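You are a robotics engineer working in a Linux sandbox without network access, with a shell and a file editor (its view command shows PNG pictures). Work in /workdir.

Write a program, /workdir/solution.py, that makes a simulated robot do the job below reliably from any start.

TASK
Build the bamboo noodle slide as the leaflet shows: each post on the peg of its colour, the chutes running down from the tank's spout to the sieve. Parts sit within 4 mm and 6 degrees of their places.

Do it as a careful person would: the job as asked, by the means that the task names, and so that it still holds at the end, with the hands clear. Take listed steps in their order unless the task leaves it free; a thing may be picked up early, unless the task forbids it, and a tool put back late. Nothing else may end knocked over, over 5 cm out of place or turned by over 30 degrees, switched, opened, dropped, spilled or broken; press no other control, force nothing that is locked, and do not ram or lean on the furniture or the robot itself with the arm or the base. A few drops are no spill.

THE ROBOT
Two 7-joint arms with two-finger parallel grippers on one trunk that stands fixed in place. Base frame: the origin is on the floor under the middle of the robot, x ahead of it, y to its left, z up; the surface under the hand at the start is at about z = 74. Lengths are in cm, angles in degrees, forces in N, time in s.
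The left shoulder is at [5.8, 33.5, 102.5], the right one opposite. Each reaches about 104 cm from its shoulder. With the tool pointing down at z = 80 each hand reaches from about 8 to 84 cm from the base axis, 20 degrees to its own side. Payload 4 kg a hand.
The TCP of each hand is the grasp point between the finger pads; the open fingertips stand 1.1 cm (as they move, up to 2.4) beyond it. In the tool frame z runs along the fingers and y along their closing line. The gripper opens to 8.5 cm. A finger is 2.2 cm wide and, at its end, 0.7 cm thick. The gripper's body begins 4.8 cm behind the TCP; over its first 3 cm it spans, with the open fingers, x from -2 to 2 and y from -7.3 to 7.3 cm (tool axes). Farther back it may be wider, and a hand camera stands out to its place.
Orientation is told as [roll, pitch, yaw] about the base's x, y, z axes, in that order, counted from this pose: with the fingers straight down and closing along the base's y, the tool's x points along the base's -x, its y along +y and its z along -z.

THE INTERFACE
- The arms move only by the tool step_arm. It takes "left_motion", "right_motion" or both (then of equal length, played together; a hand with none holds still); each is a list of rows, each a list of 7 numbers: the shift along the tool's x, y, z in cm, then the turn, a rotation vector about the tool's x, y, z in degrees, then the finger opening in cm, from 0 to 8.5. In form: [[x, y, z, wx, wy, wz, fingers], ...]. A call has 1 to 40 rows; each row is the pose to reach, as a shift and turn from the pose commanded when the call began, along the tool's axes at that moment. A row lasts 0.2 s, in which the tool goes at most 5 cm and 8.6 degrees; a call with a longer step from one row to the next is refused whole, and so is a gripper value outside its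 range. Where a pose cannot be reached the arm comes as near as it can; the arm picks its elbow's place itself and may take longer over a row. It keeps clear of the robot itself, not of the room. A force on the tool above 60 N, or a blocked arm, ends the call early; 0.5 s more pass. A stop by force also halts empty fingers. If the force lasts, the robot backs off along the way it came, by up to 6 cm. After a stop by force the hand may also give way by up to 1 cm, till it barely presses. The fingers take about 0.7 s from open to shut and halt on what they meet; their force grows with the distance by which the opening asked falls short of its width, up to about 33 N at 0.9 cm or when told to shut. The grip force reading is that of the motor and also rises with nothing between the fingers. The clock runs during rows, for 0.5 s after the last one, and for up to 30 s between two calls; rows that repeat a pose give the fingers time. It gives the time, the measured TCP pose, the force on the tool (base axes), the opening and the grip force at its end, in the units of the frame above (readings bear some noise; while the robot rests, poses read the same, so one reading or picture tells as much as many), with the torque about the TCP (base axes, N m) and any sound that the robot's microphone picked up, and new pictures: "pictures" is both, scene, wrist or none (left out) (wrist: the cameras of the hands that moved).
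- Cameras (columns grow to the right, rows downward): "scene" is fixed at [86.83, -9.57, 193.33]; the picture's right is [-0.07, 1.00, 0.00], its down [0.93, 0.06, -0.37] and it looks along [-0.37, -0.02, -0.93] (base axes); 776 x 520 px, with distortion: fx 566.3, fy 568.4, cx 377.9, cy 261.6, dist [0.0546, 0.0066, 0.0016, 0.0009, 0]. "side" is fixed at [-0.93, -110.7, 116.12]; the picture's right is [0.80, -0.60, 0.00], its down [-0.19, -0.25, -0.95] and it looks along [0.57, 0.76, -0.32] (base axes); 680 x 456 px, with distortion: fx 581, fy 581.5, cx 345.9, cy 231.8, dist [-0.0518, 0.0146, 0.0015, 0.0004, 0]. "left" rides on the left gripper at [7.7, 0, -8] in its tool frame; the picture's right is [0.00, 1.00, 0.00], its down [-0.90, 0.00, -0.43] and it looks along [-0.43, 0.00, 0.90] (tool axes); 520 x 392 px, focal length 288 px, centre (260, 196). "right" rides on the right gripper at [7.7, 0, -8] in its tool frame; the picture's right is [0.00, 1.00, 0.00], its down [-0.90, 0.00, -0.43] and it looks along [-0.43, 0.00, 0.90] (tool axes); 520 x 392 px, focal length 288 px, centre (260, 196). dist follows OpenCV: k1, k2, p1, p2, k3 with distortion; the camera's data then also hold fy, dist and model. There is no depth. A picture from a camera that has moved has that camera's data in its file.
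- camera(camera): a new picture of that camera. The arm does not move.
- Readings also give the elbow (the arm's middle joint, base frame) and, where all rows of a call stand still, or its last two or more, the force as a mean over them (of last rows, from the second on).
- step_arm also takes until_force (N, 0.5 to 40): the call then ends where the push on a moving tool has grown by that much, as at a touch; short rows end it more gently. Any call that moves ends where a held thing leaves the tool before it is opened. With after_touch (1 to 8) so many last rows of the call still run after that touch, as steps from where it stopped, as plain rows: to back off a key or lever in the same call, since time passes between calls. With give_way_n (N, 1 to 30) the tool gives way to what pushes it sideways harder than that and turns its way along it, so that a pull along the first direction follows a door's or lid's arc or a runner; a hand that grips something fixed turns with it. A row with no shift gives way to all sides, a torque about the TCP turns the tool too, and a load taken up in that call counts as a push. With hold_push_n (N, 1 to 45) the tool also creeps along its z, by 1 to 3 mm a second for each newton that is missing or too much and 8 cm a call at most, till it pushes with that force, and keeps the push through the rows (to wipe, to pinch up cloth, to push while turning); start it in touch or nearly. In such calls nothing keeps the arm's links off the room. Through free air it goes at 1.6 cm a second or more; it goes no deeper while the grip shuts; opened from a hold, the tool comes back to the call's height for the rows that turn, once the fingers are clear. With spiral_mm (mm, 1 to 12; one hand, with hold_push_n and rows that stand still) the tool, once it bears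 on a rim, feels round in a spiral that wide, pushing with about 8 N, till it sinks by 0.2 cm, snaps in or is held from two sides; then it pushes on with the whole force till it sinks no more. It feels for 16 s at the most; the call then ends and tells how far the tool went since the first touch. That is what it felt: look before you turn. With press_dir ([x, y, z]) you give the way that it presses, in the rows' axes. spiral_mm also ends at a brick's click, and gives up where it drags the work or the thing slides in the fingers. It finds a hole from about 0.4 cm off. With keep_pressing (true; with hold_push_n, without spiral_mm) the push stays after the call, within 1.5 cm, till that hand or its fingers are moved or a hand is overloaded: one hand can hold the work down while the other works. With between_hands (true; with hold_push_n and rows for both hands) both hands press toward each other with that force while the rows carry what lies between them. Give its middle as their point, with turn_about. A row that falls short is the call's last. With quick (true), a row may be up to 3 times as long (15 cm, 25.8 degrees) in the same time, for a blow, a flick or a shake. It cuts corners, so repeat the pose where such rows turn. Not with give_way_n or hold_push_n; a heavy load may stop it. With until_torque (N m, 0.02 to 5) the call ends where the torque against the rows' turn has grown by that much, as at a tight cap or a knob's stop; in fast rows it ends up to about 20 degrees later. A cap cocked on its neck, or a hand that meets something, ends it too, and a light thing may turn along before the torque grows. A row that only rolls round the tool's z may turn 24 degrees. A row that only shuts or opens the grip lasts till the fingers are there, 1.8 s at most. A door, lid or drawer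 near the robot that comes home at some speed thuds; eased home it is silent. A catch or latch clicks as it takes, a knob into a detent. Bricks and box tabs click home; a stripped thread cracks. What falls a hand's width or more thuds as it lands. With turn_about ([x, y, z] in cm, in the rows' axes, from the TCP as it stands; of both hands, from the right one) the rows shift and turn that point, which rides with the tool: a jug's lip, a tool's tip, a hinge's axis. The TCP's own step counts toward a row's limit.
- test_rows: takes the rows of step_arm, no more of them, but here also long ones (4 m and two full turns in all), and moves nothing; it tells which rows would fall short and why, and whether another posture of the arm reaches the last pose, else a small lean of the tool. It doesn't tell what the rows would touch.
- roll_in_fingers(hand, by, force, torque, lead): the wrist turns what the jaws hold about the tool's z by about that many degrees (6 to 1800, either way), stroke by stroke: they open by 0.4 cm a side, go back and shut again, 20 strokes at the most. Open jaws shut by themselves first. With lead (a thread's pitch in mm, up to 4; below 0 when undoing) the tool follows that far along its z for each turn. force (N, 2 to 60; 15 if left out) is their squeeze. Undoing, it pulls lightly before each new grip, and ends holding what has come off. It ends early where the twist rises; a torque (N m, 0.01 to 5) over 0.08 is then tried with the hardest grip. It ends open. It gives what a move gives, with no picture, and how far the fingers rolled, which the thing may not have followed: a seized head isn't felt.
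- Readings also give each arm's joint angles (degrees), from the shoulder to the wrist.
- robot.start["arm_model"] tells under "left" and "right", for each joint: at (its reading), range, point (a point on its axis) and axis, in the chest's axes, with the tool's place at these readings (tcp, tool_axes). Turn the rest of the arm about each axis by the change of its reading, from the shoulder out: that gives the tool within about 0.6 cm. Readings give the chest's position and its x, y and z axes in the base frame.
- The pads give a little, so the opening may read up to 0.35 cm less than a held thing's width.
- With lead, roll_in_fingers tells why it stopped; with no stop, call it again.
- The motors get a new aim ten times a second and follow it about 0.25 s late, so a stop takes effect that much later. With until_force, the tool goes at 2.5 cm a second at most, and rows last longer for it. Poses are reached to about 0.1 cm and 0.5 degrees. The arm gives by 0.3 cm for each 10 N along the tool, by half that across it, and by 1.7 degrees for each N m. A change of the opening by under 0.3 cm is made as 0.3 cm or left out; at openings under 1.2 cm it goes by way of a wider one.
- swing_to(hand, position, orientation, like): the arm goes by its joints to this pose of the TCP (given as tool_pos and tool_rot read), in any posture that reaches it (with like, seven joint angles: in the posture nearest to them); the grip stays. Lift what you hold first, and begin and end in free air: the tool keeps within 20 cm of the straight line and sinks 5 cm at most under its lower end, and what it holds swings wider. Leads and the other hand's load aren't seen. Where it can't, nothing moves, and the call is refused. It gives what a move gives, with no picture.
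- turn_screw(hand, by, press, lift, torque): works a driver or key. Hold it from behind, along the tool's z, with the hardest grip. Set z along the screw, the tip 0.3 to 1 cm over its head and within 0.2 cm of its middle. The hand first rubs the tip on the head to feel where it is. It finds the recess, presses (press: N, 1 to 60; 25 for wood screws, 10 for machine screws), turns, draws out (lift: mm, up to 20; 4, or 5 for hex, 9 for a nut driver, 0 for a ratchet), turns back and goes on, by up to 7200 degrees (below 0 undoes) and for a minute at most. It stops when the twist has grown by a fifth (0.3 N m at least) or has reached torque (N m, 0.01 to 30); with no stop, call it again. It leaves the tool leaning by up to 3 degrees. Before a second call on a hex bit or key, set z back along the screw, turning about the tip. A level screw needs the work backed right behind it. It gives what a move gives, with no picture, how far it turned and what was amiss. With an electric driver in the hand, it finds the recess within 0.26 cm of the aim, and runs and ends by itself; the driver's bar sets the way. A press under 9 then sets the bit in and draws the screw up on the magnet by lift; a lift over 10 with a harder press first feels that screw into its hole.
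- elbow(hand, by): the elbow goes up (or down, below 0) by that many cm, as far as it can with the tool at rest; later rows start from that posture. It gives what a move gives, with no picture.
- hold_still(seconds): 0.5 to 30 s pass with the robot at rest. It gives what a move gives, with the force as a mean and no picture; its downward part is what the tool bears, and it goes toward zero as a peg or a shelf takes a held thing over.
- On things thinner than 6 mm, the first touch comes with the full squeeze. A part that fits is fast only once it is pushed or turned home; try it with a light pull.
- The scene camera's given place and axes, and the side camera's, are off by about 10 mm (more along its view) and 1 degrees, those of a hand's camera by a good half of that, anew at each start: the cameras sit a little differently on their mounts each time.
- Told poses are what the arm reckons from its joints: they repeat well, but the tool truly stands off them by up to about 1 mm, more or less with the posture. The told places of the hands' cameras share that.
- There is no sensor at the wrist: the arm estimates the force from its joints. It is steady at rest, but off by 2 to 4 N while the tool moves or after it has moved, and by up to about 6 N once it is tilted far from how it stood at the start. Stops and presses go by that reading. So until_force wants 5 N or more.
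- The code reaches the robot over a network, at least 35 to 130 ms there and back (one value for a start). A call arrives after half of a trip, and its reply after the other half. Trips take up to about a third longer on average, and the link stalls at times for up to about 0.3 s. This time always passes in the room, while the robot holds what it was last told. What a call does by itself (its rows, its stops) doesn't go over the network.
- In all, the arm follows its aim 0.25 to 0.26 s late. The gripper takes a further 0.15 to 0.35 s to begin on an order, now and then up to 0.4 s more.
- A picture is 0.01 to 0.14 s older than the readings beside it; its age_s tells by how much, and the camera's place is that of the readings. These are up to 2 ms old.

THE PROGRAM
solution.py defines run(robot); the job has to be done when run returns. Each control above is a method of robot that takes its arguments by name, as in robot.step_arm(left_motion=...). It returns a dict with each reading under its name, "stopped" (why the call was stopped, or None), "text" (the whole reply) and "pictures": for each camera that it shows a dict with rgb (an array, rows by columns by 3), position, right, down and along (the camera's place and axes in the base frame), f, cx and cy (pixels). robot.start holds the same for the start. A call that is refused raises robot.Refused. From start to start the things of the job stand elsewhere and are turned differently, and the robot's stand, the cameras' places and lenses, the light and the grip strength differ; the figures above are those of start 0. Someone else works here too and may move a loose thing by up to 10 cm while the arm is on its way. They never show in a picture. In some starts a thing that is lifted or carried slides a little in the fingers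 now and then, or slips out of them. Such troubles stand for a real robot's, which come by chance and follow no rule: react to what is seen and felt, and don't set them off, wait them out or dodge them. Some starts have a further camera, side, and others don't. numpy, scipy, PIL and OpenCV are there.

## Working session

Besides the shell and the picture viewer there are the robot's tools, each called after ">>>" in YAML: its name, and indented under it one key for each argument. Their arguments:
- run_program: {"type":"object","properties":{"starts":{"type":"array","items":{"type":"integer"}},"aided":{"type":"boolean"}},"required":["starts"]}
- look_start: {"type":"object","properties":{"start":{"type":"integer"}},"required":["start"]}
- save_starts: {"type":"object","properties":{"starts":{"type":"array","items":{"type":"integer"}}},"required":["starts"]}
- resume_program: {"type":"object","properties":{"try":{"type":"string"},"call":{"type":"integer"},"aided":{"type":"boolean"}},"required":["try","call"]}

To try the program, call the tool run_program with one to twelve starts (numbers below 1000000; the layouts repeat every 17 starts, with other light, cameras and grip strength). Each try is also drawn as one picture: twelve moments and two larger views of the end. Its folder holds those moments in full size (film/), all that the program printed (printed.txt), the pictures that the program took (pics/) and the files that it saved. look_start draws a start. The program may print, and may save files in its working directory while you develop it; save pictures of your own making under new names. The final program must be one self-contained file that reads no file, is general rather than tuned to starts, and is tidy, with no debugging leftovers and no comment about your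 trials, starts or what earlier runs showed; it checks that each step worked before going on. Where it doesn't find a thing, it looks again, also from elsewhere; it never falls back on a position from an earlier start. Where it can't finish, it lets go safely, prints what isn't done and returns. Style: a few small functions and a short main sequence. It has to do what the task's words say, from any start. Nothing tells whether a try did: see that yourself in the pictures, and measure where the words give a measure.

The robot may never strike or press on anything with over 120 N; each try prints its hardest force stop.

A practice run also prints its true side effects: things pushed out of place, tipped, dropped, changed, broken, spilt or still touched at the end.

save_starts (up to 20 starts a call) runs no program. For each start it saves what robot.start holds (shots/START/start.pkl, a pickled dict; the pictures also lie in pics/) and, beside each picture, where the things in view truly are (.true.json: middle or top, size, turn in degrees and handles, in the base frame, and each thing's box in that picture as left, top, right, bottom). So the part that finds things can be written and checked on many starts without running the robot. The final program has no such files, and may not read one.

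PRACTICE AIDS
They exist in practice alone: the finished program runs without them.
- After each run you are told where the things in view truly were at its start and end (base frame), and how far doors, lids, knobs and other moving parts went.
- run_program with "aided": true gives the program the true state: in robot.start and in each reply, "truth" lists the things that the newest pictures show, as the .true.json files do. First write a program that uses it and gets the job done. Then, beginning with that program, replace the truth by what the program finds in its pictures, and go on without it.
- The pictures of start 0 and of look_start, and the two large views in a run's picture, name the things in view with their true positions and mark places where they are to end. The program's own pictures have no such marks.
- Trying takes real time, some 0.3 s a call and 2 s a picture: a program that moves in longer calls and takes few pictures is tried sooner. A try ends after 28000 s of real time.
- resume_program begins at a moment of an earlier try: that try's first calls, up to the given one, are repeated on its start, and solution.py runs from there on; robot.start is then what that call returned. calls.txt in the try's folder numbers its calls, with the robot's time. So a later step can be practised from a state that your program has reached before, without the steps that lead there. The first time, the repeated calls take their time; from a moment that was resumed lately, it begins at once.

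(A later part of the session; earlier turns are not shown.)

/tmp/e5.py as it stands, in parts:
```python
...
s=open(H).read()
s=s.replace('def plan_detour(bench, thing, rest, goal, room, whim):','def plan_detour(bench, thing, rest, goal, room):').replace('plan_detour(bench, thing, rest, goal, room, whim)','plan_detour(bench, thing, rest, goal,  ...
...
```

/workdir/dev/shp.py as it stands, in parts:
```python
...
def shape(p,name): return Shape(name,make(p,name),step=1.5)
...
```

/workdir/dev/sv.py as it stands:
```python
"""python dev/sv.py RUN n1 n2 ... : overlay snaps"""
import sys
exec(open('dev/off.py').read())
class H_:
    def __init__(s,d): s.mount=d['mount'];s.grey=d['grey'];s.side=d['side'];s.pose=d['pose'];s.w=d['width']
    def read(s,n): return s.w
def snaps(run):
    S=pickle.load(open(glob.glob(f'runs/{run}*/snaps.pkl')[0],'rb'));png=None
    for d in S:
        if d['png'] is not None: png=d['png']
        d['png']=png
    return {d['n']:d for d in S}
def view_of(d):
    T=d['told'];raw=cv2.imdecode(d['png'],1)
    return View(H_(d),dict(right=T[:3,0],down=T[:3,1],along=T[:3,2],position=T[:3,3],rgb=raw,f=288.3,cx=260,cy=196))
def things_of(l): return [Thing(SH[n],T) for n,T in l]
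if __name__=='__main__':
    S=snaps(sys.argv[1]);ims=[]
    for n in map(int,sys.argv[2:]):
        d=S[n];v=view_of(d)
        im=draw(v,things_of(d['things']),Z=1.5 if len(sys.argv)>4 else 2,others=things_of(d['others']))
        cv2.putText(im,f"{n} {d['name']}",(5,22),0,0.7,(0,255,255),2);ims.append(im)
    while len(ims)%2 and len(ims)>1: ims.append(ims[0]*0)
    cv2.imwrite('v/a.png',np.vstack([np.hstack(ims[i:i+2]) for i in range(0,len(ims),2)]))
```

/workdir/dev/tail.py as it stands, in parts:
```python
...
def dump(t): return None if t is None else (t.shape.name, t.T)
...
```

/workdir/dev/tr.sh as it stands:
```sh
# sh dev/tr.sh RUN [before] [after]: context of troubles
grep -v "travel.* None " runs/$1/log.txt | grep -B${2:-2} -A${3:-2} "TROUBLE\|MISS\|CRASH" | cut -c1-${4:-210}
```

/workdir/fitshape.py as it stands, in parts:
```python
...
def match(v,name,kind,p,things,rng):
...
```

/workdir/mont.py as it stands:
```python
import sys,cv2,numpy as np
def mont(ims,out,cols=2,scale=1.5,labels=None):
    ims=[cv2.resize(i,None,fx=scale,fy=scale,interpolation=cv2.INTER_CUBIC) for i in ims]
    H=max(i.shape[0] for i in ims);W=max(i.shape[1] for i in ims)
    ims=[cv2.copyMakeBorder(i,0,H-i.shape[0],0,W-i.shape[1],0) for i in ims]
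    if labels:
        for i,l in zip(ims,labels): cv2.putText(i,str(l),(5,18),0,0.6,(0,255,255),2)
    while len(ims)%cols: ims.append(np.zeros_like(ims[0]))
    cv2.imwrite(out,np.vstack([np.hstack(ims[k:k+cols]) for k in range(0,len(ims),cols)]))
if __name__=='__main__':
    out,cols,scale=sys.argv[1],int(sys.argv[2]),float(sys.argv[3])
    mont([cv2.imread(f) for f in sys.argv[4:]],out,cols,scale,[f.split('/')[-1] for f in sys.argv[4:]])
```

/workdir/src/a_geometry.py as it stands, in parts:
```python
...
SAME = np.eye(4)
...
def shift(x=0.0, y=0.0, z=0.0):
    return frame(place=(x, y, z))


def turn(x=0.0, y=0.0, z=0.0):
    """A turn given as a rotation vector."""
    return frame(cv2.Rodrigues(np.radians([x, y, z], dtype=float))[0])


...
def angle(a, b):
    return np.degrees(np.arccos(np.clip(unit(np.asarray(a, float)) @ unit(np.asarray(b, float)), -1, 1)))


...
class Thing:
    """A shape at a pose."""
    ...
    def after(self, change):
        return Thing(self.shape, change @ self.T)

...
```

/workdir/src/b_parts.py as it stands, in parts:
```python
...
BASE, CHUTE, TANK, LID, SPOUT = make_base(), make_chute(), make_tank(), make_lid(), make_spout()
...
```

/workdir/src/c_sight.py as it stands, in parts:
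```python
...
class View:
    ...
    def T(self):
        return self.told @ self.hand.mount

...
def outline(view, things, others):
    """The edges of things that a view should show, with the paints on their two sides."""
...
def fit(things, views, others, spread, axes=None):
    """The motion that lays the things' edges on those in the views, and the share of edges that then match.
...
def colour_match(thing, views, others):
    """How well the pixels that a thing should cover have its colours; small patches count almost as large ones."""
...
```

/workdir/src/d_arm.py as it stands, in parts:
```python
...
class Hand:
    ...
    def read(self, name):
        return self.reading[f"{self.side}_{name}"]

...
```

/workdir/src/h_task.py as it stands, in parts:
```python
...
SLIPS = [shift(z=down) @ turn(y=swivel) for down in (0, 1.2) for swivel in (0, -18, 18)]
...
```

View /workdir/v/d.png

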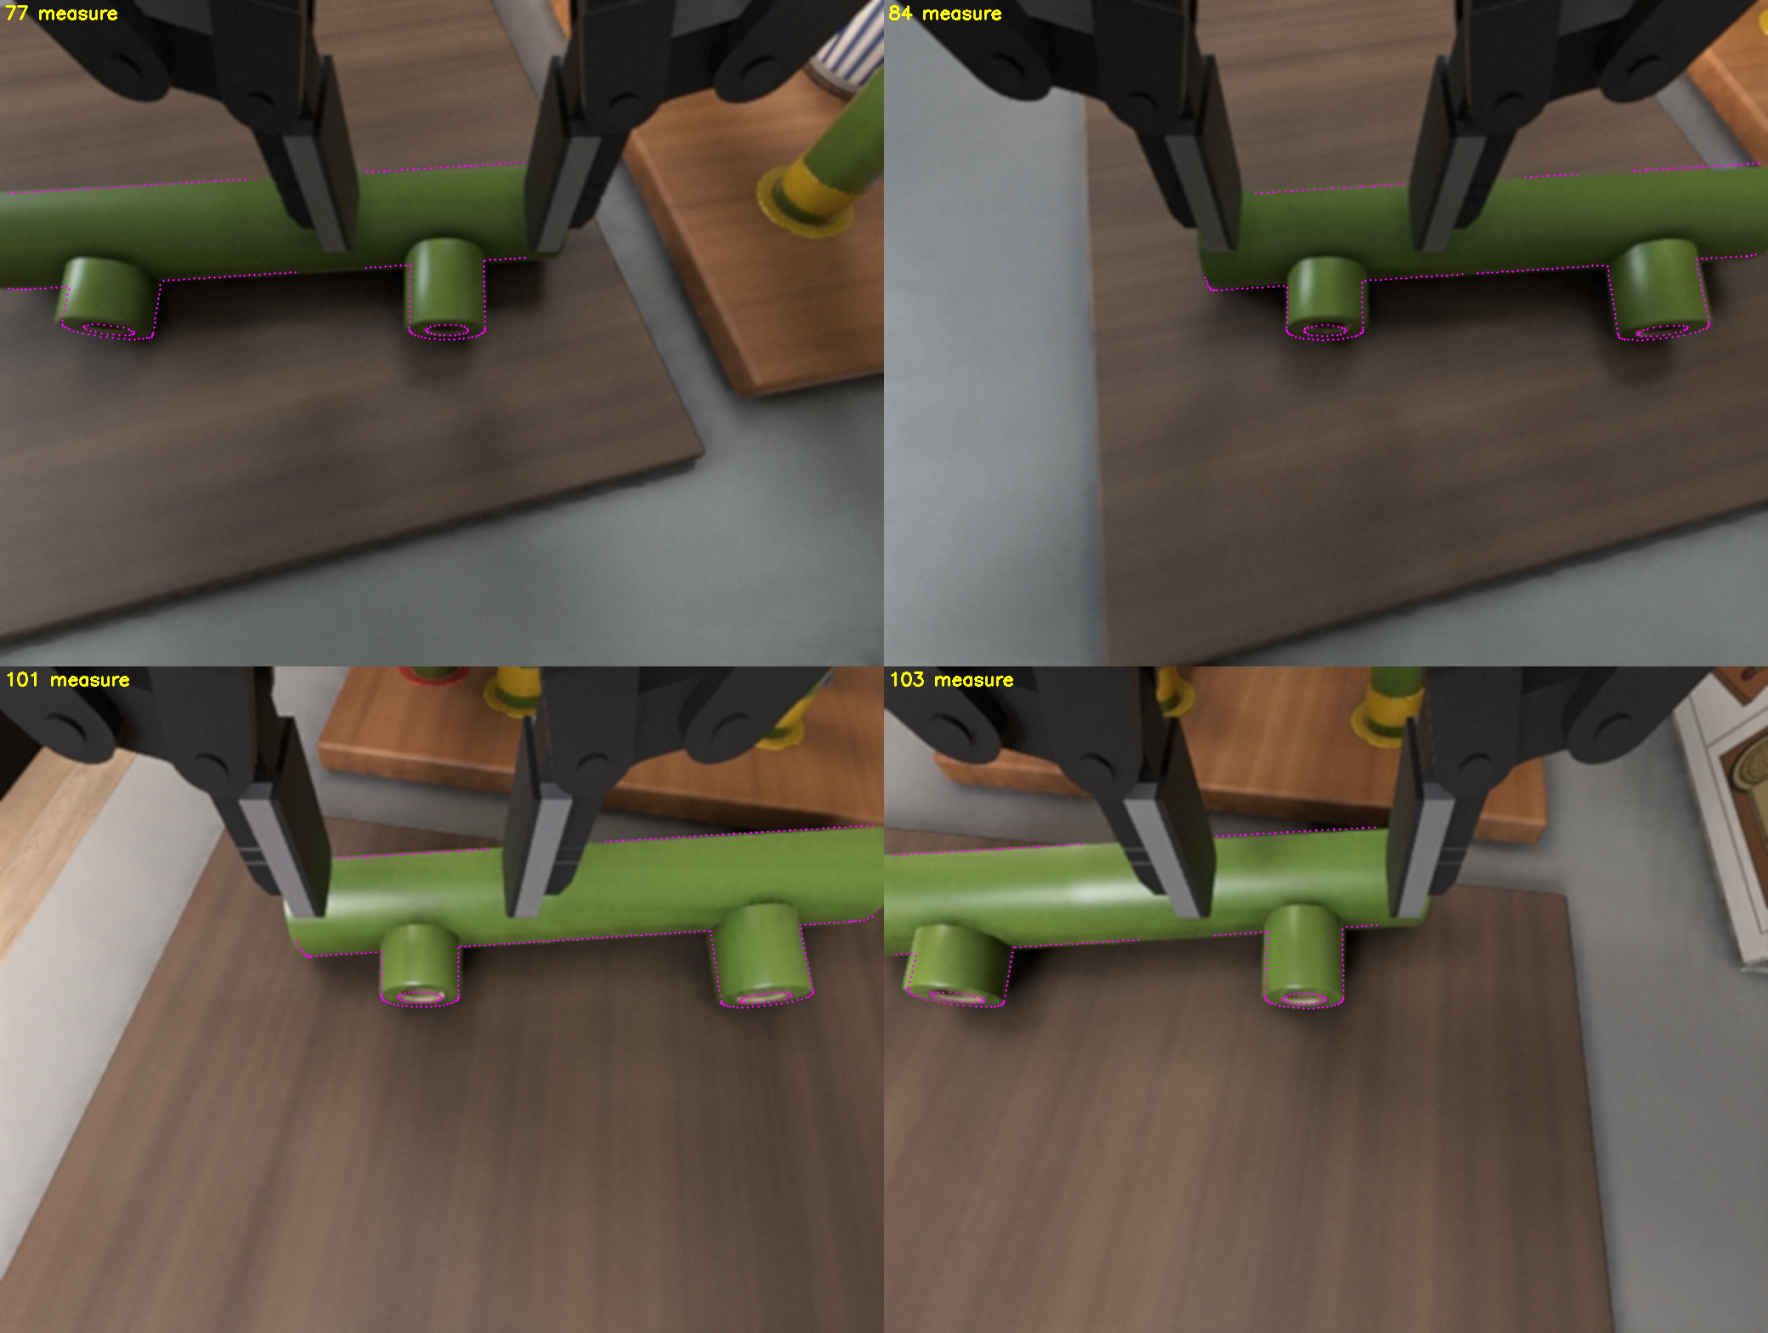

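```bash
cd /workdir && export OMP_NUM_THREADS=1 OPENBLAS_NUM_THREADS=1; awk -F'[[ ]' '$2>=455 && $2<=500' runs/026_start32/log.txt | cut -c1-200; for d in runs/01[5-9]* runs/02*; do grep -A1 "\] measure" $d/log.txt | awk -v d=$d '/measure/ && $5<0.33 {print d, $0; getline; print "     ", $0}' | cut -c1-190; done
```

```text
[456 1125s] grasp None 4.17 4.16 41.9 [-0.02 -0.04  0.06 -0.1  -0.    0.11]
[458 1133s] travel right [ 50.73 -46.5   91.59] None [ 0.15 -0.02  0.1   0.3  -0.01  0.05] [-44.   35.8 -43.6  93.1  27.6  62.2  -8.5]
[460 1135s] load #108 0.56 [ 0.03 -0.04 -0.05  0.13 -0.24  0.06] 4.17 chute [ 49.1  -46.4   89.25] yaw 179.5 tilt 0.4 
[460 1135s] site #109 0.38 [-0.09  0.07 -0.   -0.   -0.   -0.18] base [ 52.35 -28.92  75.71] yaw -90.9 tilt 0.0 
[460 1135s] support #110 0.45 [-0.01  0.   -0.   -0.    0.   -0.  ] yellow post [ 58.59 -39.54  80.  ] yaw 179.1 tilt 0.0 
[460 1135s] support #111 0.47 [-0.04 -0.05 -0.    0.    0.   -0.  ] yellow post [ 47.5  -39.38  80.  ] yaw 134.1 tilt 0.0 
[461 1140s] travel right [ 54.59 -39.56  90.34] None [-0.11  0.35 -0.07  0.18  0.45  0.89] [-14.2  32.5  -9.7  90.1   6.6  57.2   0.7]
[462 1142s] touch True 1.4 [ 0.   1.6 -2.4] [-0.02 -0.2   1.4  -0.16  0.05 -0.39]
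[462 1142s] MISS (0, 0)
[464 1145s] travel right [ 50.59 -46.49  91.54] None [-0.01  0.05  0.02 -0.24 -0.24  0.29] [-23.4  29.1  -9.6  93.8   5.5  57.5  10.9]
[465 1145s] load #112 0.59 [ 0.08 -0.   -0.11 -0.62  1.38  0.28] 4.17 chute [ 49.25 -46.44  89.33] yaw 178.6 tilt 1.2 
[465 1145s] site #113 0.37 [ 0.01 -0.   -0.   -0.   -0.   -0.15] base [ 52.39 -28.92  75.71] yaw -91.1 tilt 0.0 
[465 1145s] support #114 0.4 [-0.   -0.02 -0.   -0.   -0.   -0.  ] yellow post [ 58.6  -39.58  80.  ] yaw 178.9 tilt 0.0 
[465 1145s] support #115 0.47 [ 0.03 -0.02 -0.   -0.    0.   -0.  ] yellow post [ 47.53 -39.39  80.  ] yaw 133.9 tilt 0.0 
[466 1149s] travel right [ 54.53 -39.59  90.23] None [ 0.04 -0.1   0.07 -0.11  0.54 -0.04] [-14.2  33.3  -9.8  89.3   5.8  58.6   2.3]
[467 1151s] touch True 0.06 [-0.8  2.3  0.3] [ 0.05 -0.1   0.06 -0.08 -0.04  0.05]
[468 1151s] load #116 0.55 [-0.03  0.04  0.12 -0.47 -1.9   0.66] 4.17 chute [ 53.08 -39.63  85.85] yaw 178.4 tilt 2.0 
[468 1151s] legs [-0.11 -0.22 -0.2  -0.11 -0.11  0.16]
[471 1155s] placed #117 9 0.6 [ 0.   -0.05  0.   -0.    0.   -0.11] [ 0.   -0.05  0.  ] chute [ 53.14 -39.53  85.87] yaw 178.9 tilt 0.0 
[471 1155s] plan 15 left 4.0 tank [60.41 -0.77 78.4 ] yaw 2.1 tilt 90.1 [ 60.03   3.09  78.22 -70.56   3.4  100.84] [ 46.71   1.09  82.66  17.32  10.   120.  ] True
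[472 1164s] travel right [ 42. -62. 108.] None [-0.02 -0.01  0.01  0.1   0.1   0.  ] [-41.2  20.8  -3.3  74.5   1.2  84.6  38. ]
[473 1170s] travel left [60.23  7.33 79.72] None [ 0.02  0.06  0.07 -0.04  0.06  0.19] [-30.9  87.2 -58.5  77.5 -11.7  46.2  99.6]
[475 1173s] measure #118 0.4 [-0.06 -0.   -0.01  0.11  0.89 -0.1 ] tank [60.36 -0.77 78.4 ] yaw 1.7 tilt 90.0 
[477 1178s] grasp None 5.81 5.78 41.8 [-0.01 -0.02 -0.06 -0.04 -0.14  0.11]
[479 1184s] travel left [46.73  1.03 85.18] None [-0.03  0.09 -0.04 -0.04  0.2  -0.22] [ 55.7  55.   31.6  63.9 -16.3  84.8  31.7]
[480 1184s] load #119 0.6 [-0.07 -0.07  0.03 -0.52  0.07 -0.19] 5.81 tank [47.04  1.   81.34] yaw -44.4 tilt 0.3 
[482 1188s] down [0.02 0.04 0.11 0.17 0.04 0.07]
[485 1191s] plan 15 right 0.0 tank [47.06  1.07 78.8 ] yaw -44.9 tilt 0.0 [ 46.48   1.64  81.76   0.     0.   285.15] [ 60.92 -16.9   97.56  -0.    -0.   237.6 ] False
[486 1197s] travel left [ 42.  62. 108.] None [-0.18 -0.13  0.28  0.2   0.1   0.3 ] [ -5.4  27.   56.1  75.8 -22.4  88.7  59.3]
[487 1203s] travel right [46.48  1.64 86.26] None [ 0.07 -0.02  0.08  0.25 -0.14  0.25] [ 22.3  45.  -32.8  82.5  26.1  60.5  44.4]
[488 1203s] measure #120 0.57 [ 0.09 -0.1   0.   -0.   -0.    0.13] tank [47.15  0.97 78.8 ] yaw -44.7 tilt 0.0 
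[490 1208s] grasp None 5.71 5.78 42.1 [-0.06 -0.02 -0.09 -0.27  0.24 -0.12]
[492 1214s] travel right [ 58.72 -20.82 101.05] None [-0.12 -0.03  0.09 -0.13 -0.39 -0.48] [  0.3  35.9 -24.5  65.9  14.2  80.9  35.4]
[493 1214s] load #121 0.48 [ 0.05  0.07 -0.05 -0.13  0.42  0.81] 5.71 tank [ 58.83 -21.56  97.95] yaw -92.7 tilt 0.4 
[493 1214s] site #122 0.35 [-0.1  -0.03 -0.   -0.   -0.    0.38] base [ 52.37 -29.    75.71] yaw -90.7 tilt 0.0 
[493 1214s] support #123 0.46 [-0.07  0.01 -0.   -0.   -0.   -0.  ] white post [ 63.37 -17.01  83.6 ] yaw 164.3 tilt 0.0 
[493 1214s] support #124 0.42 [-0.02 -0.   -0.    0.   -0.   -0.  ] white post [ 58.16 -16.84  83.6 ] yaw 164.3 tilt 0.0 
[494 1218s] travel right [ 60.74 -16.95  99.8 ] None [ 0.05  0.01 -0.02  0.12  0.43  0.47] [  5.5  40.  -23.6  60.6  15.6  82.   32.4]
[495 1220s] touch True 0.07 [0.9 0.7 1.1] [ 0.04  0.07  0.07 -0.08  0.01  0.03]
[498 1224s] placed #125 15 0.55 [-0.   -0.02  0.    0.   -0.    0.16] [-0.   -0.02  0.  ] tank [ 60.74 -17.76  94.6 ] yaw -91.7 tilt 0.0 
[498 1224s] STEP 16
[498 1224s] plan 16 right 2.0 lid [51.47 20.31 75.29] yaw -180.0 tilt 0.0 [ 50.92  20.31  78.17   0.   -15.   180.01] [ 60.29 -16.66 102.17  -7.65 -12.9  149.31] False
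[499 1229s] travel right [49.75 20.31 82.52] None [ 0.2   0.05 -0.    0.29 -0.4  -0.01] [ 54.1  57.7  -4.9  56.   19.1  59.7 -65.1]
[500 1229s] measure #126 0.83 [ 0.08 -0.02  0.    0.    0.   -0.01] lid [51.55 20.29 75.29] yaw -180.0 tilt 0.0 
runs/017_start6 [127 327s] measure #25 0.32 [ 0.01 -0.21 -0.32  5.32 -0.38 -0.12] red post [33.01 22.09 75.22] yaw -97.3 tilt 90.0 true [33.0, 22.4, 75.2] -2.0 90
      [129 331s] grasp None 2.35 2.38 27.9 [-0.04  0.    0.    0.09 -0.36 -0.15]
runs/017_start6 [255 618s] measure #67 0.21 [-1.86 -0.16 -0.26 -4.79  3.89 -6.37] chute [ 51.96 -54.96  77.  ] yaw 85.6 tilt 6.2 
      [255 618s] TROUBLE 14 things have moved
runs/017_start9 [52 152s] measure #5 0.02 [-0.41 -0.19  0.    0.   -0.    0.  ] cup [43.06 -1.68 77.08] yaw -180.0 tilt 0.0 
      [52 152s] TROUBLE 1 things have moved
runs/019_start11 [52 149s] measure #5 0.07 [-1.75  1.17  0.11 -0.07  2.76  2.13] cup [38.18 -0.27 77.18] yaw -177.5 tilt 2.8 
      [52 149s] TROUBLE 1 things have moved
runs/020_start15 [52 152s] measure #5 0.03 [ 0.02 -0.05  0.   -0.    0.   -0.  ] cup [48.09 -6.85 77.08] yaw 179.6 tilt 0.0 
      [52 152s] TROUBLE 1 things have moved
runs/020_start16 [138 333s] measure #32 0.28 [ 0.03  0.05  0.   -0.   -0.   -0.  ] yellow post [58.11  6.08 79.2 ] yaw -180.0 tilt 0.0 true [58.1, 6.0, 79.2] 22.0 0
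      [140 337s] grasp None 2.37 2.38 21.7 [-0.02  0.03  0.04 -0.08  0.29  0.21]
runs/020_start16 [225 544s] measure #57 0.09 [-1.13  0.68  0.17  1.27 -3.34  3.17] chute [ 59.37 -53.82  77.43] yaw -83.2 tilt 3.6 
      [225 544s] TROUBLE 9 things have moved
runs/023_start19 [278 651s] measure #92 0.05 [ 0.07 -0.41  0.    0.    0.   -0.47] tank [44.14 40.37 78.  ] yaw -121.5 tilt 0.0 
      [278 651s] TROUBLE 15 things have moved
runs/025_start24 [236 606s] measure #69 0.29 [-0.04 -0.05  0.   -0.   -0.   -0.  ] blue post [45.9  25.27 81.1 ] yaw -180.0 tilt 0.0 true [46.0, 25.4, 81.1] -90.0 0
      [238 611s] grasp None 2.32 2.38 44.2 [ 0.05 -0.02  0.   -0.05 -0.19 -0.25]
runs/025_start25 [261 624s] measure #84 0.02 [-0.34  0.28  0.    0.   -0.   -0.18] spout [56.17  0.99 75.37] yaw 68.8 tilt 90.0 
      [261 624s] TROUBLE 17 things have moved
runs/025_start27 [180 431s] measure #52 0.3 [-0.14  0.05 -0.   -0.   -0.   -0.01] blue post [45.92 10.34 81.1 ] yaw 179.9 tilt 0.0 true [46.0, 10.4, 81.1] -90.0 0
      [182 435s] grasp None 2.32 2.38 19.9 [ 0.   -0.03 -0.06  0.14  0.14  0.05]
runs/026_start30 [255 587s] measure #83 0.06 [ 0.65  0.91 -0.12  3.16  0.71 -0.98] lid [38.3  33.   75.65] yaw 179.1 tilt 9.4 
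      [255 587s] TROUBLE 16 things have moved
runs/026_start32 [407 995s] measure #101 0.25 [ 0.04 -0.04 -0.   -0.    0.   -0.35] chute [ 51.11 -52.91  76.68] yaw -170.0 tilt 79.0 
      [408 998s] grasp stopped in row 10 (right hand): the force on the tool changed by as much as was asked; the commanded pose now lies on the row's line, as far along as the tool got 4.3 
runs/026_start32 [418 1032s] measure #102 0.26 [-0.01  0.   -0.   -0.    0.    0.22] chute [ 50.98 -52.63  76.68] yaw -171.5 tilt 79.0 
      [419 1035s] grasp stopped in row 9 (right hand): the force on the tool changed by as much as was asked; the commanded pose now lies on the row's line, as far along as the tool got 4.27
runs/026_start32 [429 1067s] measure #103 0.27 [ 0.11 -0.    0.   -0.    0.   -0.42] chute [ 51.1  -52.47  76.68] yaw -173.0 tilt 79.0 
      [431 1072s] grasp None 2.59 2.46 41.5 [0.03 0.03 0.03 0.1  0.01 0.06]
runs/026_start33 [193 475s] measure #64 0.32 [-0.15 -0.06  0.   -0.   -0.   -0.01] blue post [57.71 10.23 81.1 ] yaw 180.0 tilt 0.0 
      [195 479s] grasp None 2.32 2.38 41.9 [-0.03 -0.04  0.   -0.07  0.07  0.26]
runs/026_start33 [241 593s] measure #77 0.22 [-0.04  0.18  0.    0.   -0.   -0.18] chute [ 54.17 -55.15  76.68] yaw -100.2 tilt 79.0 
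      [241 593s] TROUBLE 14 things have moved
runs/026_start33 [249 631s] measure #78 0.2 [ 0.02  0.17 -0.   -0.   -0.   -0.47] chute [ 54.22 -55.12  76.68] yaw -100.4 tilt 79.0 
      [249 631s] TROUBLE 14 things have moved
runs/026_start33 [257 662s] measure #79 0.23 [ 0.03  0.14  0.   -0.   -0.   -0.39] chute [ 54.2  -55.17  76.68] yaw -100.3 tilt 79.0 
      [257 662s] TROUBLE 14 things have moved
runs/026_start33 [265 702s] measure #80 0.21 [-0.01  0.13 -0.   -0.   -0.   -0.39] chute [ 54.18 -55.17  76.68] yaw -100.2 tilt 79.0 
      [265 702s] TROUBLE 14 things have moved
runs/026_start33 [273 733s] measure #81 0.22 [-0.01  0.15  0.   -0.   -0.   -0.39] chute [ 54.18 -55.15  76.68] yaw -100.2 tilt 79.0 
      [273 733s] TROUBLE 14 things have moved
runs/026_start33 [281 770s] measure #82 0.23 [-0.    0.15 -0.   -0.   -0.   -0.33] chute [ 54.19 -55.15  76.68] yaw -100.3 tilt 79.0 
      [281 770s] TROUBLE 14 things have moved
runs/026_start33 [289 809s] measure #83 0.21 [-0.08  0.    0.    0.   -0.   -0.91] chute [ 54.15 -55.28  76.68] yaw -100.8 tilt 79.0 
      [289 809s] TROUBLE 14 things have moved
runs/026_start33 [298 844s] measure #84 0.22 [ 0.01 -0.01  0.    0.    0.    0.21] chute [ 54.2  -55.33  76.68] yaw -99.8 tilt 79.0 
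      [298 844s] TROUBLE 14 things have moved
runs/026_start33 [319 942s] measure #85 0.21 [-0.03  0.01  0.    0.    0.   -0.93] chute [ 54.17 -55.26  76.68] yaw -100.9 tilt 79.0 
      [319 942s] TROUBLE 14 things have moved
```

```bash
cd /workdir && sh dev/tr.sh 026_start29 8 4 220 | grep -B10 -A8 TROUBLE | head -60; sh dev/tr.sh 026_start30 4 4 220 | grep -B4 -A4 TROUBLE
```

```text
[176 426s] support #57 0.38 [ 0.01  0.    0.   -0.   -0.   -0.  ] yellow post [ 57.16 -25.27  80.  ] yaw 171.1 tilt 0.0 
--
[243 570s] press -0.19 [-1.8  0.2  7.4] [ 0.09 -0.04 -0.19 -0.25 -0.15 -0.03]
[244 570s] load #81 0.56 [-0.01 -0.03 -0.15  0.18  2.17 -0.52] 4.17 chute [ 45.98 -13.66  89.56] yaw 6.4 tilt 2.3 
[244 570s] legs [ 0.26 -0.06 -0.32  0.24  0.04  0.12]
[247 574s] placed #82 14 0.6 [ 0.12  0.09  0.    0.   -0.    0.25] [0.12 0.09 0.  ] chute [ 45.92 -13.56  89.67] yaw 6.1 tilt 0.0 
[247 574s] STEP 15
[247 574s] plan 15 left 0.0 tank [71.4  25.58 78.  ] yaw 127.3 tilt 0.0 [ 71.9   24.93  80.96   0.     0.   142.3 ] [ 33.2  -15.08  97.56   0.     0.    21.9 ] False
[250 585s] measure #83 0.77 [-0.04 -0.07  0.    0.   -0.   -0.07] tank [71.37 25.51 78.  ] yaw 127.2 tilt 0.0 
[252 590s] grasp None 5.79 5.78 23.8 [-0.02 -0.02 -0.1  -0.08  0.06 -0.07]
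[253 591s] TROUBLE 15 the tank did not lift
[261 611s] search 0.57 tank [71.83 25.44 78.04] yaw 133.1 tilt 0.3 
[261 611s] plan 15 left 0.1 tank [71.83 25.44 78.  ] yaw 133.1 tilt 0.0 [ 72.39  24.84  80.96   0.     0.   193.12] [ 33.2  -15.08  97.56   0.     0.    66.9 ] False
[263 620s] measure #84 0.73 [-0.   -0.1   0.    0.   -0.    0.18] tank [71.82 25.34 78.  ] yaw 133.3 tilt 0.0 
[265 624s] grasp None 5.79 5.78 23.8 [-0.01 -0.02 -0.12  0.32  0.38 -0.3 ]
[266 626s] TROUBLE 15 the tank did not lift
[272 643s] search 0.53 tank [71.89 25.35 78.04] yaw 139.4 tilt 0.0 
[272 643s] plan 15 left 0.2 tank [71.89 25.35 78.  ] yaw 139.4 tilt 0.0 [ 72.51  24.81  80.96  -0.    -0.   154.39] [ 33.2  -15.08  97.56   0.     0.    21.9 ] False
[274 651s] measure #85 0.78 [-0.07 -0.08 -0.    0.    0.    0.13] tank [71.82 25.27 78.  ] yaw 139.5 tilt 0.0 
[276 655s] grasp None 5.79 5.78 24.2 [-0.03 -0.03 -0.06  0.27 -0.13  0.02]
[253 581s] placed #82 15 0.58 [-0.   -0.01  0.    0.   -0.   -0.21] [-0.   -0.01  0.  ] tank [60.26 -2.48 94.6 ] yaw -90.3 tilt 0.0 
[253 581s] STEP 16
[253 581s] plan 16 left 2.2 lid [37.63 32.16 75.76] yaw -179.9 tilt 12.5 [ 38.17  32.78  78.57 -12.27  14.92 178.4 ] [ 59.73  -1.81 102.17   3.84 -14.5   14.83] False
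[255 587s] measure #83 0.06 [ 0.65  0.91 -0.12  3.16  0.71 -0.98] lid [38.3  33.   75.65] yaw 179.1 tilt 9.4 
[255 587s] TROUBLE 16 things have moved
[261 602s] search 0.55 lid [43.42 36.83 75.34] yaw -179.8 tilt 1.8 
[261 602s] plan 16 left 2.2 lid [43.42 36.83 75.29] yaw -179.8 tilt 0.0 [ 43.42  36.28  78.17  15.     0.05 270.18] [ 59.79  -1.39 102.17  -7.54 -12.97 149.83] False
[263 607s] measure #84 0.79 [-0.1   0.08  0.    0.   -0.   -0.02] lid [43.32 36.92 75.29] yaw -179.8 tilt 0.0 
[265 611s] grasp None 1.8 1.78 38.9 [ 0.04 -0.01 -0.06 -0.    0.48 -0.01]
```

```bash
cd /workdir && grep -E "^(252|253|265|266|276|277|278) " runs/026_start29/replies.txt | cut -c1-900; grep -h "did not lift" runs/0*/log.txt; cat dev/t17.py; cat dev/t14.py; cat dev/off.py
```

```text
252 step_arm {'left_motion': (1, [0.0, 0.0, 0.0, 0.0, -0.0, 0.0, 4.58])} time_s: 589.5 | left_tool_pos: [71.88, 24.87, 81.06] | left_tool_rot: [-0.1, 0.0, 142.3] | left_contact_force: [-0.2, -0.4, 2.3] | left_mean force: [-0.27, -0.35, 1.2] | left_torque: [-0.08, -0.16, -0.07] | left_gripper_width: 5.79 | left_grip_force: 23.8 | left_joint angles: [14.8, 61.8, 22.0, 49.5, -20.3, 71.6, 40.3] | left_elbow: [42.1, 24.1, 122.1] | right_tool_pos: [41.96, -61.98, 107.95] | right_tool_rot: [-0.1, 0.0, -179.8] | right_contact_force: [-0.6, 1.2, 0.5] | right_mean force: [-0.65, 1.12, 0.46] | right_torque: [-0.13, 0.03, -0.12] | right_gripper_width: 8.52 | right_grip_force: 0.1 | right_joint angles: [-8.9, 24.7, 48.6, 75.8, -18.4, 87.6, 55.8] | right_elbow: [23.72, -36.51, 140.49] | left joints allow a turn about the tool's z of: [150.0, -230.0] | chest position: [-0.01, -0.0, 102.48] | chest axes
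253 step_arm {'left_motion': (5, [0.0, -0.01, -4.0, 0.0, -0.0, 0.0, 4.58])} time_s: 591.0 | left_tool_pos: [71.93, 24.9, 85.08] | left_tool_rot: [-0.2, 0.0, 142.4] | left_contact_force: [-0.5, -0.1, -0.2] | left_torque: [-0.26, -0.07, -0.02] | left_gripper_width: 4.59 | left_grip_force: 0.0 | left_joint angles: [14.5, 59.5, 22.1, 46.9, -19.3, 76.3, 39.5] | left_elbow: [41.4, 24.5, 123.61] | right_tool_pos: [41.95, -61.98, 107.95] | right_tool_rot: [-0.1, 0.0, -179.8] | right_contact_force: [-0.7, 1.1, 0.3] | right_torque: [-0.13, 0.01, -0.12] | right_gripper_width: 8.52 | right_grip_force: 0.1 | right_joint angles: [-8.9, 24.7, 48.6, 75.8, -18.4, 87.6, 55.8] | right_elbow: [23.72, -36.51, 140.49] | left joints allow a turn about the tool's z of: [150.0, -230.0] | chest position: [-0.02, -0.0, 102.48] | chest axes: [[1.0, 0.0, 0.0001], [0.0, 1.0, 0.0], [-0.0001, 0.0, 1.0]] | stopped in ro
265 step_arm {'left_motion': (1, [0.0, 0.0, 0.0, -0.0, 0.0, 0.0, 4.58])} time_s: 624.4 | left_tool_pos: [72.39, 24.76, 81.08] | left_tool_rot: [0.4, 0.3, -166.4] | left_contact_force: [-0.2, 0.7, 0.3] | left_mean force: [-0.26, 0.58, -0.05] | left_torque: [-0.33, -0.04, 0.0] | left_gripper_width: 5.79 | left_grip_force: 23.8 | left_joint angles: [5.0, 61.9, -5.2, 47.6, 4.5, 70.3, -22.6] | left_elbow: [43.01, 30.31, 122.4] | right_tool_pos: [41.96, -61.98, 107.95] | right_tool_rot: [-0.1, 0.0, -179.8] | right_contact_force: [-0.8, -0.2, 0.4] | right_mean force: [-0.73, -0.37, 0.4] | right_torque: [-0.04, -0.17, -0.14] | right_gripper_width: 8.52 | right_grip_force: 0.0 | right_joint angles: [-8.9, 24.7, 48.5, 75.8, -18.3, 87.5, 55.7] | right_elbow: [23.72, -36.51, 140.49] | left joints allow a turn about the tool's z of: [210.0, -170.0] | chest position: [-0.01, -0.0, 102.48] | chest axes
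266 step_arm {'left_motion': (5, [0.02, 0.03, -4.0, 0.0, -0.0, -0.0, 4.58])} time_s: 626.1 | left_tool_pos: [72.43, 24.73, 85.04] | left_tool_rot: [0.4, 0.3, -166.4] | left_contact_force: [-0.7, 0.8, 0.0] | left_torque: [-0.22, -0.11, -0.05] | left_gripper_width: 4.59 | left_grip_force: 0.1 | left_joint angles: [5.1, 59.7, -5.2, 44.7, 4.3, 75.3, -22.4] | left_elbow: [42.22, 30.3, 123.7] | right_tool_pos: [41.96, -61.98, 107.95] | right_tool_rot: [-0.1, 0.0, -179.8] | right_contact_force: [-0.7, -0.2, 0.4] | right_torque: [-0.04, -0.15, -0.14] | right_gripper_width: 8.52 | right_grip_force: 0.1 | right_joint angles: [-8.9, 24.7, 48.5, 75.8, -18.3, 87.5, 55.7] | right_elbow: [23.72, -36.51, 140.49] | left joints allow a turn about the tool's z of: [210.0, -170.0] | chest position: [-0.01, -0.0, 102.48] | chest axes: [[1.0, 0.0, 0.0], [0.0, 1.0, 0.0], [0.0, 0.0, 1.0]] | stopped in row 5 (le
276 step_arm {'left_motion': (1, [0.0, 0.0, 0.0, -0.0, -0.0, 0.0, 4.58])} time_s: 655.1 | left_tool_pos: [72.47, 24.77, 81.02] | left_tool_rot: [0.3, 0.0, 154.5] | left_contact_force: [-0.1, 1.1, 0.8] | left_mean force: [-0.15, 1.11, 0.62] | left_torque: [-0.42, -0.05, -0.07] | left_gripper_width: 5.79 | left_grip_force: 24.2 | left_joint angles: [-0.6, 64.3, -22.9, 45.8, 21.2, 73.0, 9.2] | left_elbow: [43.81, 33.99, 121.0] | right_tool_pos: [41.96, -61.98, 107.95] | right_tool_rot: [-0.1, 0.0, -179.8] | right_contact_force: [-0.4, 0.5, 0.3] | right_mean force: [-0.57, 0.42, 0.38] | right_torque: [-0.13, 0.04, -0.08] | right_gripper_width: 8.52 | right_grip_force: 0.0 | right_joint angles: [-9.0, 24.7, 48.4, 75.8, -18.3, 87.5, 55.7] | right_elbow: [23.72, -36.51, 140.49] | left joints allow a turn about the tool's z of: [180.0, -200.0] | chest position: [-0.01, -0.0, 102.48] | chest axes
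277 step_arm {'left_motion': (5, [0.0, 0.02, -4.0, 0.0, -0.0, -0.0, 4.58])} time_s: 656.7 | left_tool_pos: [72.46, 24.77, 85.06] | left_tool_rot: [0.2, 0.0, 154.5] | left_contact_force: [-0.8, 1.7, -0.4] | left_torque: [-0.4, -0.17, -0.09] | left_gripper_width: 5.79 | left_grip_force: 23.8 | left_joint angles: [-0.3, 62.0, -23.0, 43.0, 20.4, 77.8, 9.9] | left_elbow: [43.01, 33.81, 122.4] | right_tool_pos: [41.96, -61.98, 107.95] | right_tool_rot: [-0.1, 0.0, -179.8] | right_contact_force: [-0.6, 0.5, 0.3] | right_torque: [-0.13, 0.02, -0.09] | right_gripper_width: 8.52 | right_grip_force: 0.1 | right_joint angles: [-9.0, 24.7, 48.4, 75.8, -18.3, 87.5, 55.7] | right_elbow: [23.72, -36.51, 140.49] | left joints allow a turn about the tool's z of: [180.0, -200.0] | chest position: [-0.01, -0.0, 102.48] | chest axes: [[1.0, 0.0, 0.0], [0.0, 1.0, 0.0], [0.0, 0.0, 1.0]]
278 step_arm {'left_motion': (26, [-15.99, 51.89, -15.78, -0.05, -0.58, 132.61, 4.58])} time_s: 663.6 | left_tool_pos: [35.69, -15.19, 101.0] | left_tool_rot: [0.3, -0.1, 22.0] | left_contact_force: [-0.6, 1.8, 0.1] | left_torque: [-0.28, -0.25, 0.11] | left_gripper_width: 5.76 | left_grip_force: 23.9 | left_joint angles: [36.8, 46.2, -52.6, 58.6, 35.0, 89.5, 78.5] | left_elbow: [30.49, 15.69, 132.01] | right_tool_pos: [41.96, -61.98, 107.95] | right_tool_rot: [-0.1, 0.0, -179.8] | right_contact_force: [-0.7, 0.3, 0.6] | right_torque: [-0.07, -0.03, -0.15] | right_gripper_width: 8.52 | right_grip_force: 0.1 | right_joint angles: [-9.0, 24.7, 48.4, 75.8, -18.3, 87.5, 55.7] | right_elbow: [23.7, -36.61, 140.51] | left joints allow a turn about the tool's z of: [110.0, -280.0] | chest position: [-0.01, -0.0, 102.48] | chest axes: [[1.0, 0.0, 0.0], [0.0, 1.0, 0.0], [0.0, 0.0, 1.0]]
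[273 674s] TROUBLE 16 the lid did not lift
[308 734s] TROUBLE 15 the tank did not lift
[90 243s] TROUBLE 3 the sieve did not lift
[285 618s] TROUBLE 2 the cup did not lift
[132 358s] TROUBLE 5 the red post did not lift
[253 591s] TROUBLE 15 the tank did not lift
[266 626s] TROUBLE 15 the tank did not lift
"""offline: random drops of each shape in the state before its step; can it be planned?"""
exec(open('dev/t14.py').read().split("if __name__")[0])
rng=np.random.default_rng(int(sys.argv[1]));runs=['015_start1','015_start5','017_start6','017_start7','017_start8','017_start9','019_start10','019_start11','019_start13']
steps=list(map(int,sys.argv[3:])) or range(18)
for n in range(int(sys.argv[2])):
    run=rng.choice(runs);idx=int(rng.choice(steps));b=bench_of(run,idx);st=STEPS[idx]
    old=[t for t in b.loose if t.shape is st.shape];
    if len(old)>1:
        for t in old[1:]: b.remove(t)
    th=old[0];b.remove(th);room=b.room();r=int(rng.integers(len(st.shape.rests)))
    if st.shape in(TUB,SIEVE): r=0
    while 1:
        p=th.centre+(b.goal(st)[:3,3]-th.centre)*rng.uniform(0,.9)+rng.normal(0,4,3)
        t=Thing(st.shape,shift(p[0],p[1],TABLE_TOP)@turn(z=rng.uniform(0,360))@st.shape.rests[r])
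        g=ground(t.skin,room.things,0);t.T=shift(z=g.max()-TABLE_TOP)@t.T
        if np.ptp(g)<1 and room.tree.query(t.skin)[0].min()>.25 and t.skin[:,0].min()>b.area[0,0] and np.mean(g==g.max())>.7: break
    b.loose.append(t);out=chain(b,idx,False)
    bad=out[-1].startswith('FAIL') or len(out)==5
    print('BAD' if bad else 'ok',run[4:],idx,r,desc(t),*out,flush=True)
    if bad: pickle.dump((run,idx,t.T),open(f'/tmp/bad_{sys.argv[1]}_{n}.pkl','wb'))
"""offline: plan sequence for odd things"""
exec(open('dev/off.py').read())
def note(*a): pass
def undump(d): return Thing(SH[d[0]], d[1])
def bench_of(run,step):
    d=pickle.load(open(glob.glob(f'runs/{run}*/states.pkl')[0],'rb'))[step]
    b=Bench(FakeRobot({}));b.base,b.area,b.fixtures,b.loose=undump(d['base']),d['area'],list(map(undump,d['fixtures'])),list(map(undump,d['loose']))
    b.built={k:undump(t) for k,t in d['built'].items()}
    return b
def chain(b,idx,verbose=True):
    out=[]
    for n in range(5):
        t0=time.time()
        try: plan,spot=next_move(b,STEPS[idx])
        except Trouble as e: out.append(f'FAIL {time.time()-t0:.0f}s');break
        if verbose: print(f'{time.time()-t0:.0f}s',plan.hand.side,round(plan.cost,1),desc(plan.thing),course_of(plan.hand.side,plan.pick),course_of(plan.hand.side,plan.place),plan.grip.width)
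        out.append(f'{plan.thing.shape.name[:3]}{plan.hand.side[0]}{plan.cost:.0f}/{angle(plan.pick[:3,2],-UP):.0f}>{angle(plan.place[:3,2],-UP):.0f}({time.time()-t0:.0f}s)')
        if spot is None: break
        b.remove(plan.thing);b.loose.append(Thing(plan.thing.shape,plan.place@inv(plan.pick)@plan.thing.T))
    return out
if __name__=='__main__':
    print(chain(bench_of('015_start2',14),14))
import pickle,glob,sys,time,os
for f in sorted(glob.glob('src/[a-h]_*.py')): exec(compile(open(f).read(),f,'exec'))
from mont import mont
np.set_printoptions(precision=2,suppress=True,linewidth=170)
class FakeRobot:
    def __init__(s,st): s.start=st
def load(s):
    L=pickle.load(open(glob.glob(f'runs/00[78]_start{s}/exp.pkl')[0],'rb'))
    H={sd:Hand(FakeRobot(L[0][2]),sd) for sd in SIDES};V=[];truth={}
    for sd,c,o,t in L:
        H[sd].reading=o;V.append(View(H[sd],c))
    for h in H.values(): h.grey=grey_of([v.raw for v in V if v.hand is h])
    return H,V
NAMES={'noodle slide base':BASE,'bamboo chute':CHUTE,'bamboo water tank':TANK,'cane spout':SPOUT,'tank lid':LID,'striped dipping cup':CUP,**{f'{n}-banded bamboo post':POSTS[b] for n,b in(('red',RED),('yellow',YELLOW),('blue',BLUE),('white',WHITE))}}
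def truth_of(s):
    import json
    T={}
    for f in glob.glob(f'shots/{s}/pics/*.true.json'):
        for t in json.load(open(f))['things']: T[(t['name'],*t['centre'])]=t
    return list(T.values())
def draw(v,things,Z=2,others=(),base=None):
    im=cv2.resize(v.raw[:,:,::-1] if base is None else base,None,fx=Z,fy=Z,interpolation=cv2.INTER_CUBIC)
    for t in things:
        if v.faces(t):
            l=outline(v,[t],[o for o in [*things,*others] if o is not t])
            for u in v.project(l.points)[0]: cv2.circle(im,tuple(((u+.5)*Z-.5).round().astype(int)),1 if Z>1.5 else 0,(255,0,255),-1)
    return im[::-1,::-1].copy()
PAL=np.array([(255,0,255),(0,200,0),(150,230,255),(60,140,190),(0,100,255),(0,40,140),(50,60,90),(0,0,255),(0,255,255),(255,0,0),(255,255,255),(130,130,130),(0,0,0)],'u1')
def paints(v): return PAL[v.odds[:13].argmax(0)][::-1,::-1].copy()
def loadcal(s):
    H,V=load(s);bT,m=pickle.load(open(f'dev/cal{s}.pkl','rb'))
    for k in H:H[k].mount=m[k]
    return H,V,Thing(BASE,bT)
def desc(t):
    z=t.T[:3,2];return f'{t.shape.name:12s} {t.centre.round(1)} yaw {heading(t.T[:3,0]):.0f} tilt {angle(z,UP):.0f}'
SH={x.name:x for x in [BASE,LEAFLET,*KIT,*TRAYS]}
def found(s): return [Thing(SH[n],T) for n,T in pickle.load(open(f'dev/found{s}.pkl','rb'))]
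def crop(v,th,others,size=300,R=None,show=True,paint=False):
    u,d=v.project(th.centre);r=(R or th.shape.radius*1.15)*v.focal/d;k=size/2/r
    M=np.array([[-k,0,size/2+k*u[0]],[0,-k,size/2+k*u[1]]])
    im=cv2.warpAffine(PAL[v.odds[:13].argmax(0)] if paint else v.raw[:,:,::-1],M,(size,size),flags=cv2.INTER_NEAREST if paint else cv2.INTER_CUBIC)
    if show:
        for p in v.project(outline(v,[th],others).points)[0]: cv2.circle(im,tuple((M@np.r_[p,1]).round().astype(int)),1,(255,0,255),-1)
    return im
def bestviews(V,th,others,n):
    return sorted([v for v in V if v.faces(th) and v.inside(v.project(th.centre)[0],25)],key=lambda v:-len(outline(v,[th],others).points))[:n]
```

```bash
cd /workdir && cat > dev/t23.py <<'E'
"""list loads with large changes"""
import re,glob
for d in sorted(glob.glob('runs/01[5-9]*')+glob.glob('runs/0[2-9]*')):
    try: L=open(d+'/log.txt').read().split('\n')
    except: continue
    for l in L:
        m=re.match(r'\[(\d+) \S+ load #(\d+) (\S+) \[([^\]]*)\] \S+ (.*)',l)
        if m:
            g=list(map(float,m[4].split()))
            if max(map(abs,g[3:]))>5 or max(map(abs,g[:3]))>0.7: print(d[5:],m[2],m[3],g,m[5][:110])
E
python dev/t23.py
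```

```text
016_start2 4 0.54 [-0.05, 0.14, 0.02, 5.21, -0.01, -1.27] chute [ 40.8  -32.54  79.08] yaw 177.5 tilt 4.8 true [40.6, -32.8, 79.1] -180.0 4
017_start8 6 0.38 [-0.05, -0.08, 1.17, -0.46, -0.12, -0.06] cup [ 47.8  -20.51  79.54] yaw -178.3 tilt 0.7 
017_start9 36 0.73 [-0.24, -0.15, 0.92, -5.25, -18.42, -1.06] chute [ 45.84 -26.63  84.31] yaw 90.3 tilt 19.1 true [45.9, -27.1, 84.1] 90.0 19
019_start13 71 0.59 [0.06, -0.04, -0.08, -0.51, -5.1, -0.25] chute [ 53.29 -18.59  93.28] yaw -89.1 tilt 5.5 true [53.4, -18.8, 93.3] -89.0 6
021_start4 6 0.46 [-0.29, -0.04, 0.9, -2.72, 0.6, -0.34] cup [43.94 -5.58 79.72] yaw 137.0 tilt 2.6 true [44.0, -5.6, 79.8] -133.0 3
025_start24 14 0.37 [-0.14, -0.09, 0.95, -3.35, 0.83, -0.07] cup [ 42.34 -13.    79.69] yaw -136.4 tilt 3.6 
025_start24 106 0.52 [-0.44, -0.0, -0.33, -0.08, 8.19, -0.16] spout [44.3  -1.17 95.47] yaw -18.6 tilt 97.1 true [44.3, -1.2, 95.4] 83.0 45
025_start26 56 0.25 [0.15, 0.02, 0.81, 0.46, 0.07, -0.11] blue post [ 55.18 -30.16  85.35] yaw -15.4 tilt 0.6 true [55.1, -30.1, 85.3] 74.0 1
026_start30 6 0.35 [-0.06, 0.14, 1.03, 2.67, 0.43, -0.05] cup [ 52.46 -10.37  79.54] yaw 179.6 tilt 3.0 
026_start32 67 0.34 [-1.41, -0.01, 0.48, 1.1, -26.01, -0.09] blue post [ 60.67 -29.41  85.49] yaw 41.8 tilt 25.9 
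026_start32 69 0.35 [0.89, 0.04, -0.87, -0.85, 24.65, -0.39] blue post [ 60.9  -32.51  87.68] yaw -138.0 tilt 24.7 
026_start32 106 0.78 [-0.11, -0.24, 0.01, -2.36, 8.63, -2.17] chute [ 49.12 -77.39  78.58] yaw 0.7 tilt 9.2 
026_start32 132 0.55 [0.3, -0.03, 0.86, 0.06, -15.83, 0.52] spout [ 53.77 -21.09  94.74] yaw 27.2 tilt 103.8 
```

```bash
cd /workdir && export OMP_NUM_THREADS=1 OPENBLAS_NUM_THREADS=1; cat > dev/t24.py <<'E'
"""offline: measure_load hypotheses from perturbed priors"""
import sys
exec(open('dev/sv.py').read().split("if __name__")[0])
rng=np.random.default_rng(int(sys.argv[1]));out=[]
for run in sys.argv[2:]:
    S=snaps(run)
    for n,d in S.items():
        if d['name']!='load': continue
        v=view_of(d);th=things_of(d['things'])[0];others=things_of(d['others']);P=d['pose']
        if (run,n)==('026_start32',67): th=Thing(th.shape,P@inv(S[69]['pose'])@things_of(S[69]['things'])[0].T)
        for case in range(3):
            slip=shift(*rng.normal(0,[.07,.04,.06]))@turn(*rng.normal(0,[.3,.6,.3]))
            if case==2: slip=slip@shift(z=rng.choice([0,.6,1.1]))@turn(y=rng.choice([-22,-15,-8,0,8,15,22]))
            prior=th.after(P@inv(slip)@inv(P))
            roll=2 if th.shape is CHUTE else .4
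            sp,wd=(0.1,0.15,0.08,roll,1.2,0.6),(0.6,0.15,0.6,2.5,8,2)
            def tried(g,r):
                c,m=fit([prior.after(g)],[v],others,r,P);t=prior.after(c@g)
                try: cnt=len(outline(v,[t],others).points)
                except Exception: cnt=0
                foot=norm(t.T[:3,3]-th.T[:3,3]) if th.shape is not SPOUT else norm(t.centre-th.centre)
                return c@g,m,cnt,foot,angle(t.T[:3,2],th.T[:3,2]),colour_match(t,[v],others)
            near=tried(SAME,sp);wide=[tried(P@s@inv(P),wd) for s in SLIPS];far=[tried(w[0],sp) for w in wide]
            out.append((run,n,th.shape.name,case,near[1:],[w[1:] for w in wide],[f[1:] for f in far]))
pickle.dump(out,open(f'/tmp/load{sys.argv[1]}.pkl','wb'))
E
(time python dev/t24.py 1 026_start32 026_start28 026_start29 025_start21 025_start23 023_start17 023_start18) 2>&1 | tail -4 &
(time python dev/t24.py 2 026_start33 026_start30 026_start31 025_start24 025_start25 025_start26 025_start27) 2>&1 | tail -4; wait
```

```text
real	7m39.100s
user	7m22.453s
sys	0m1.642s

real	9m10.014s
user	8m50.572s
sys	0m2.128s
```

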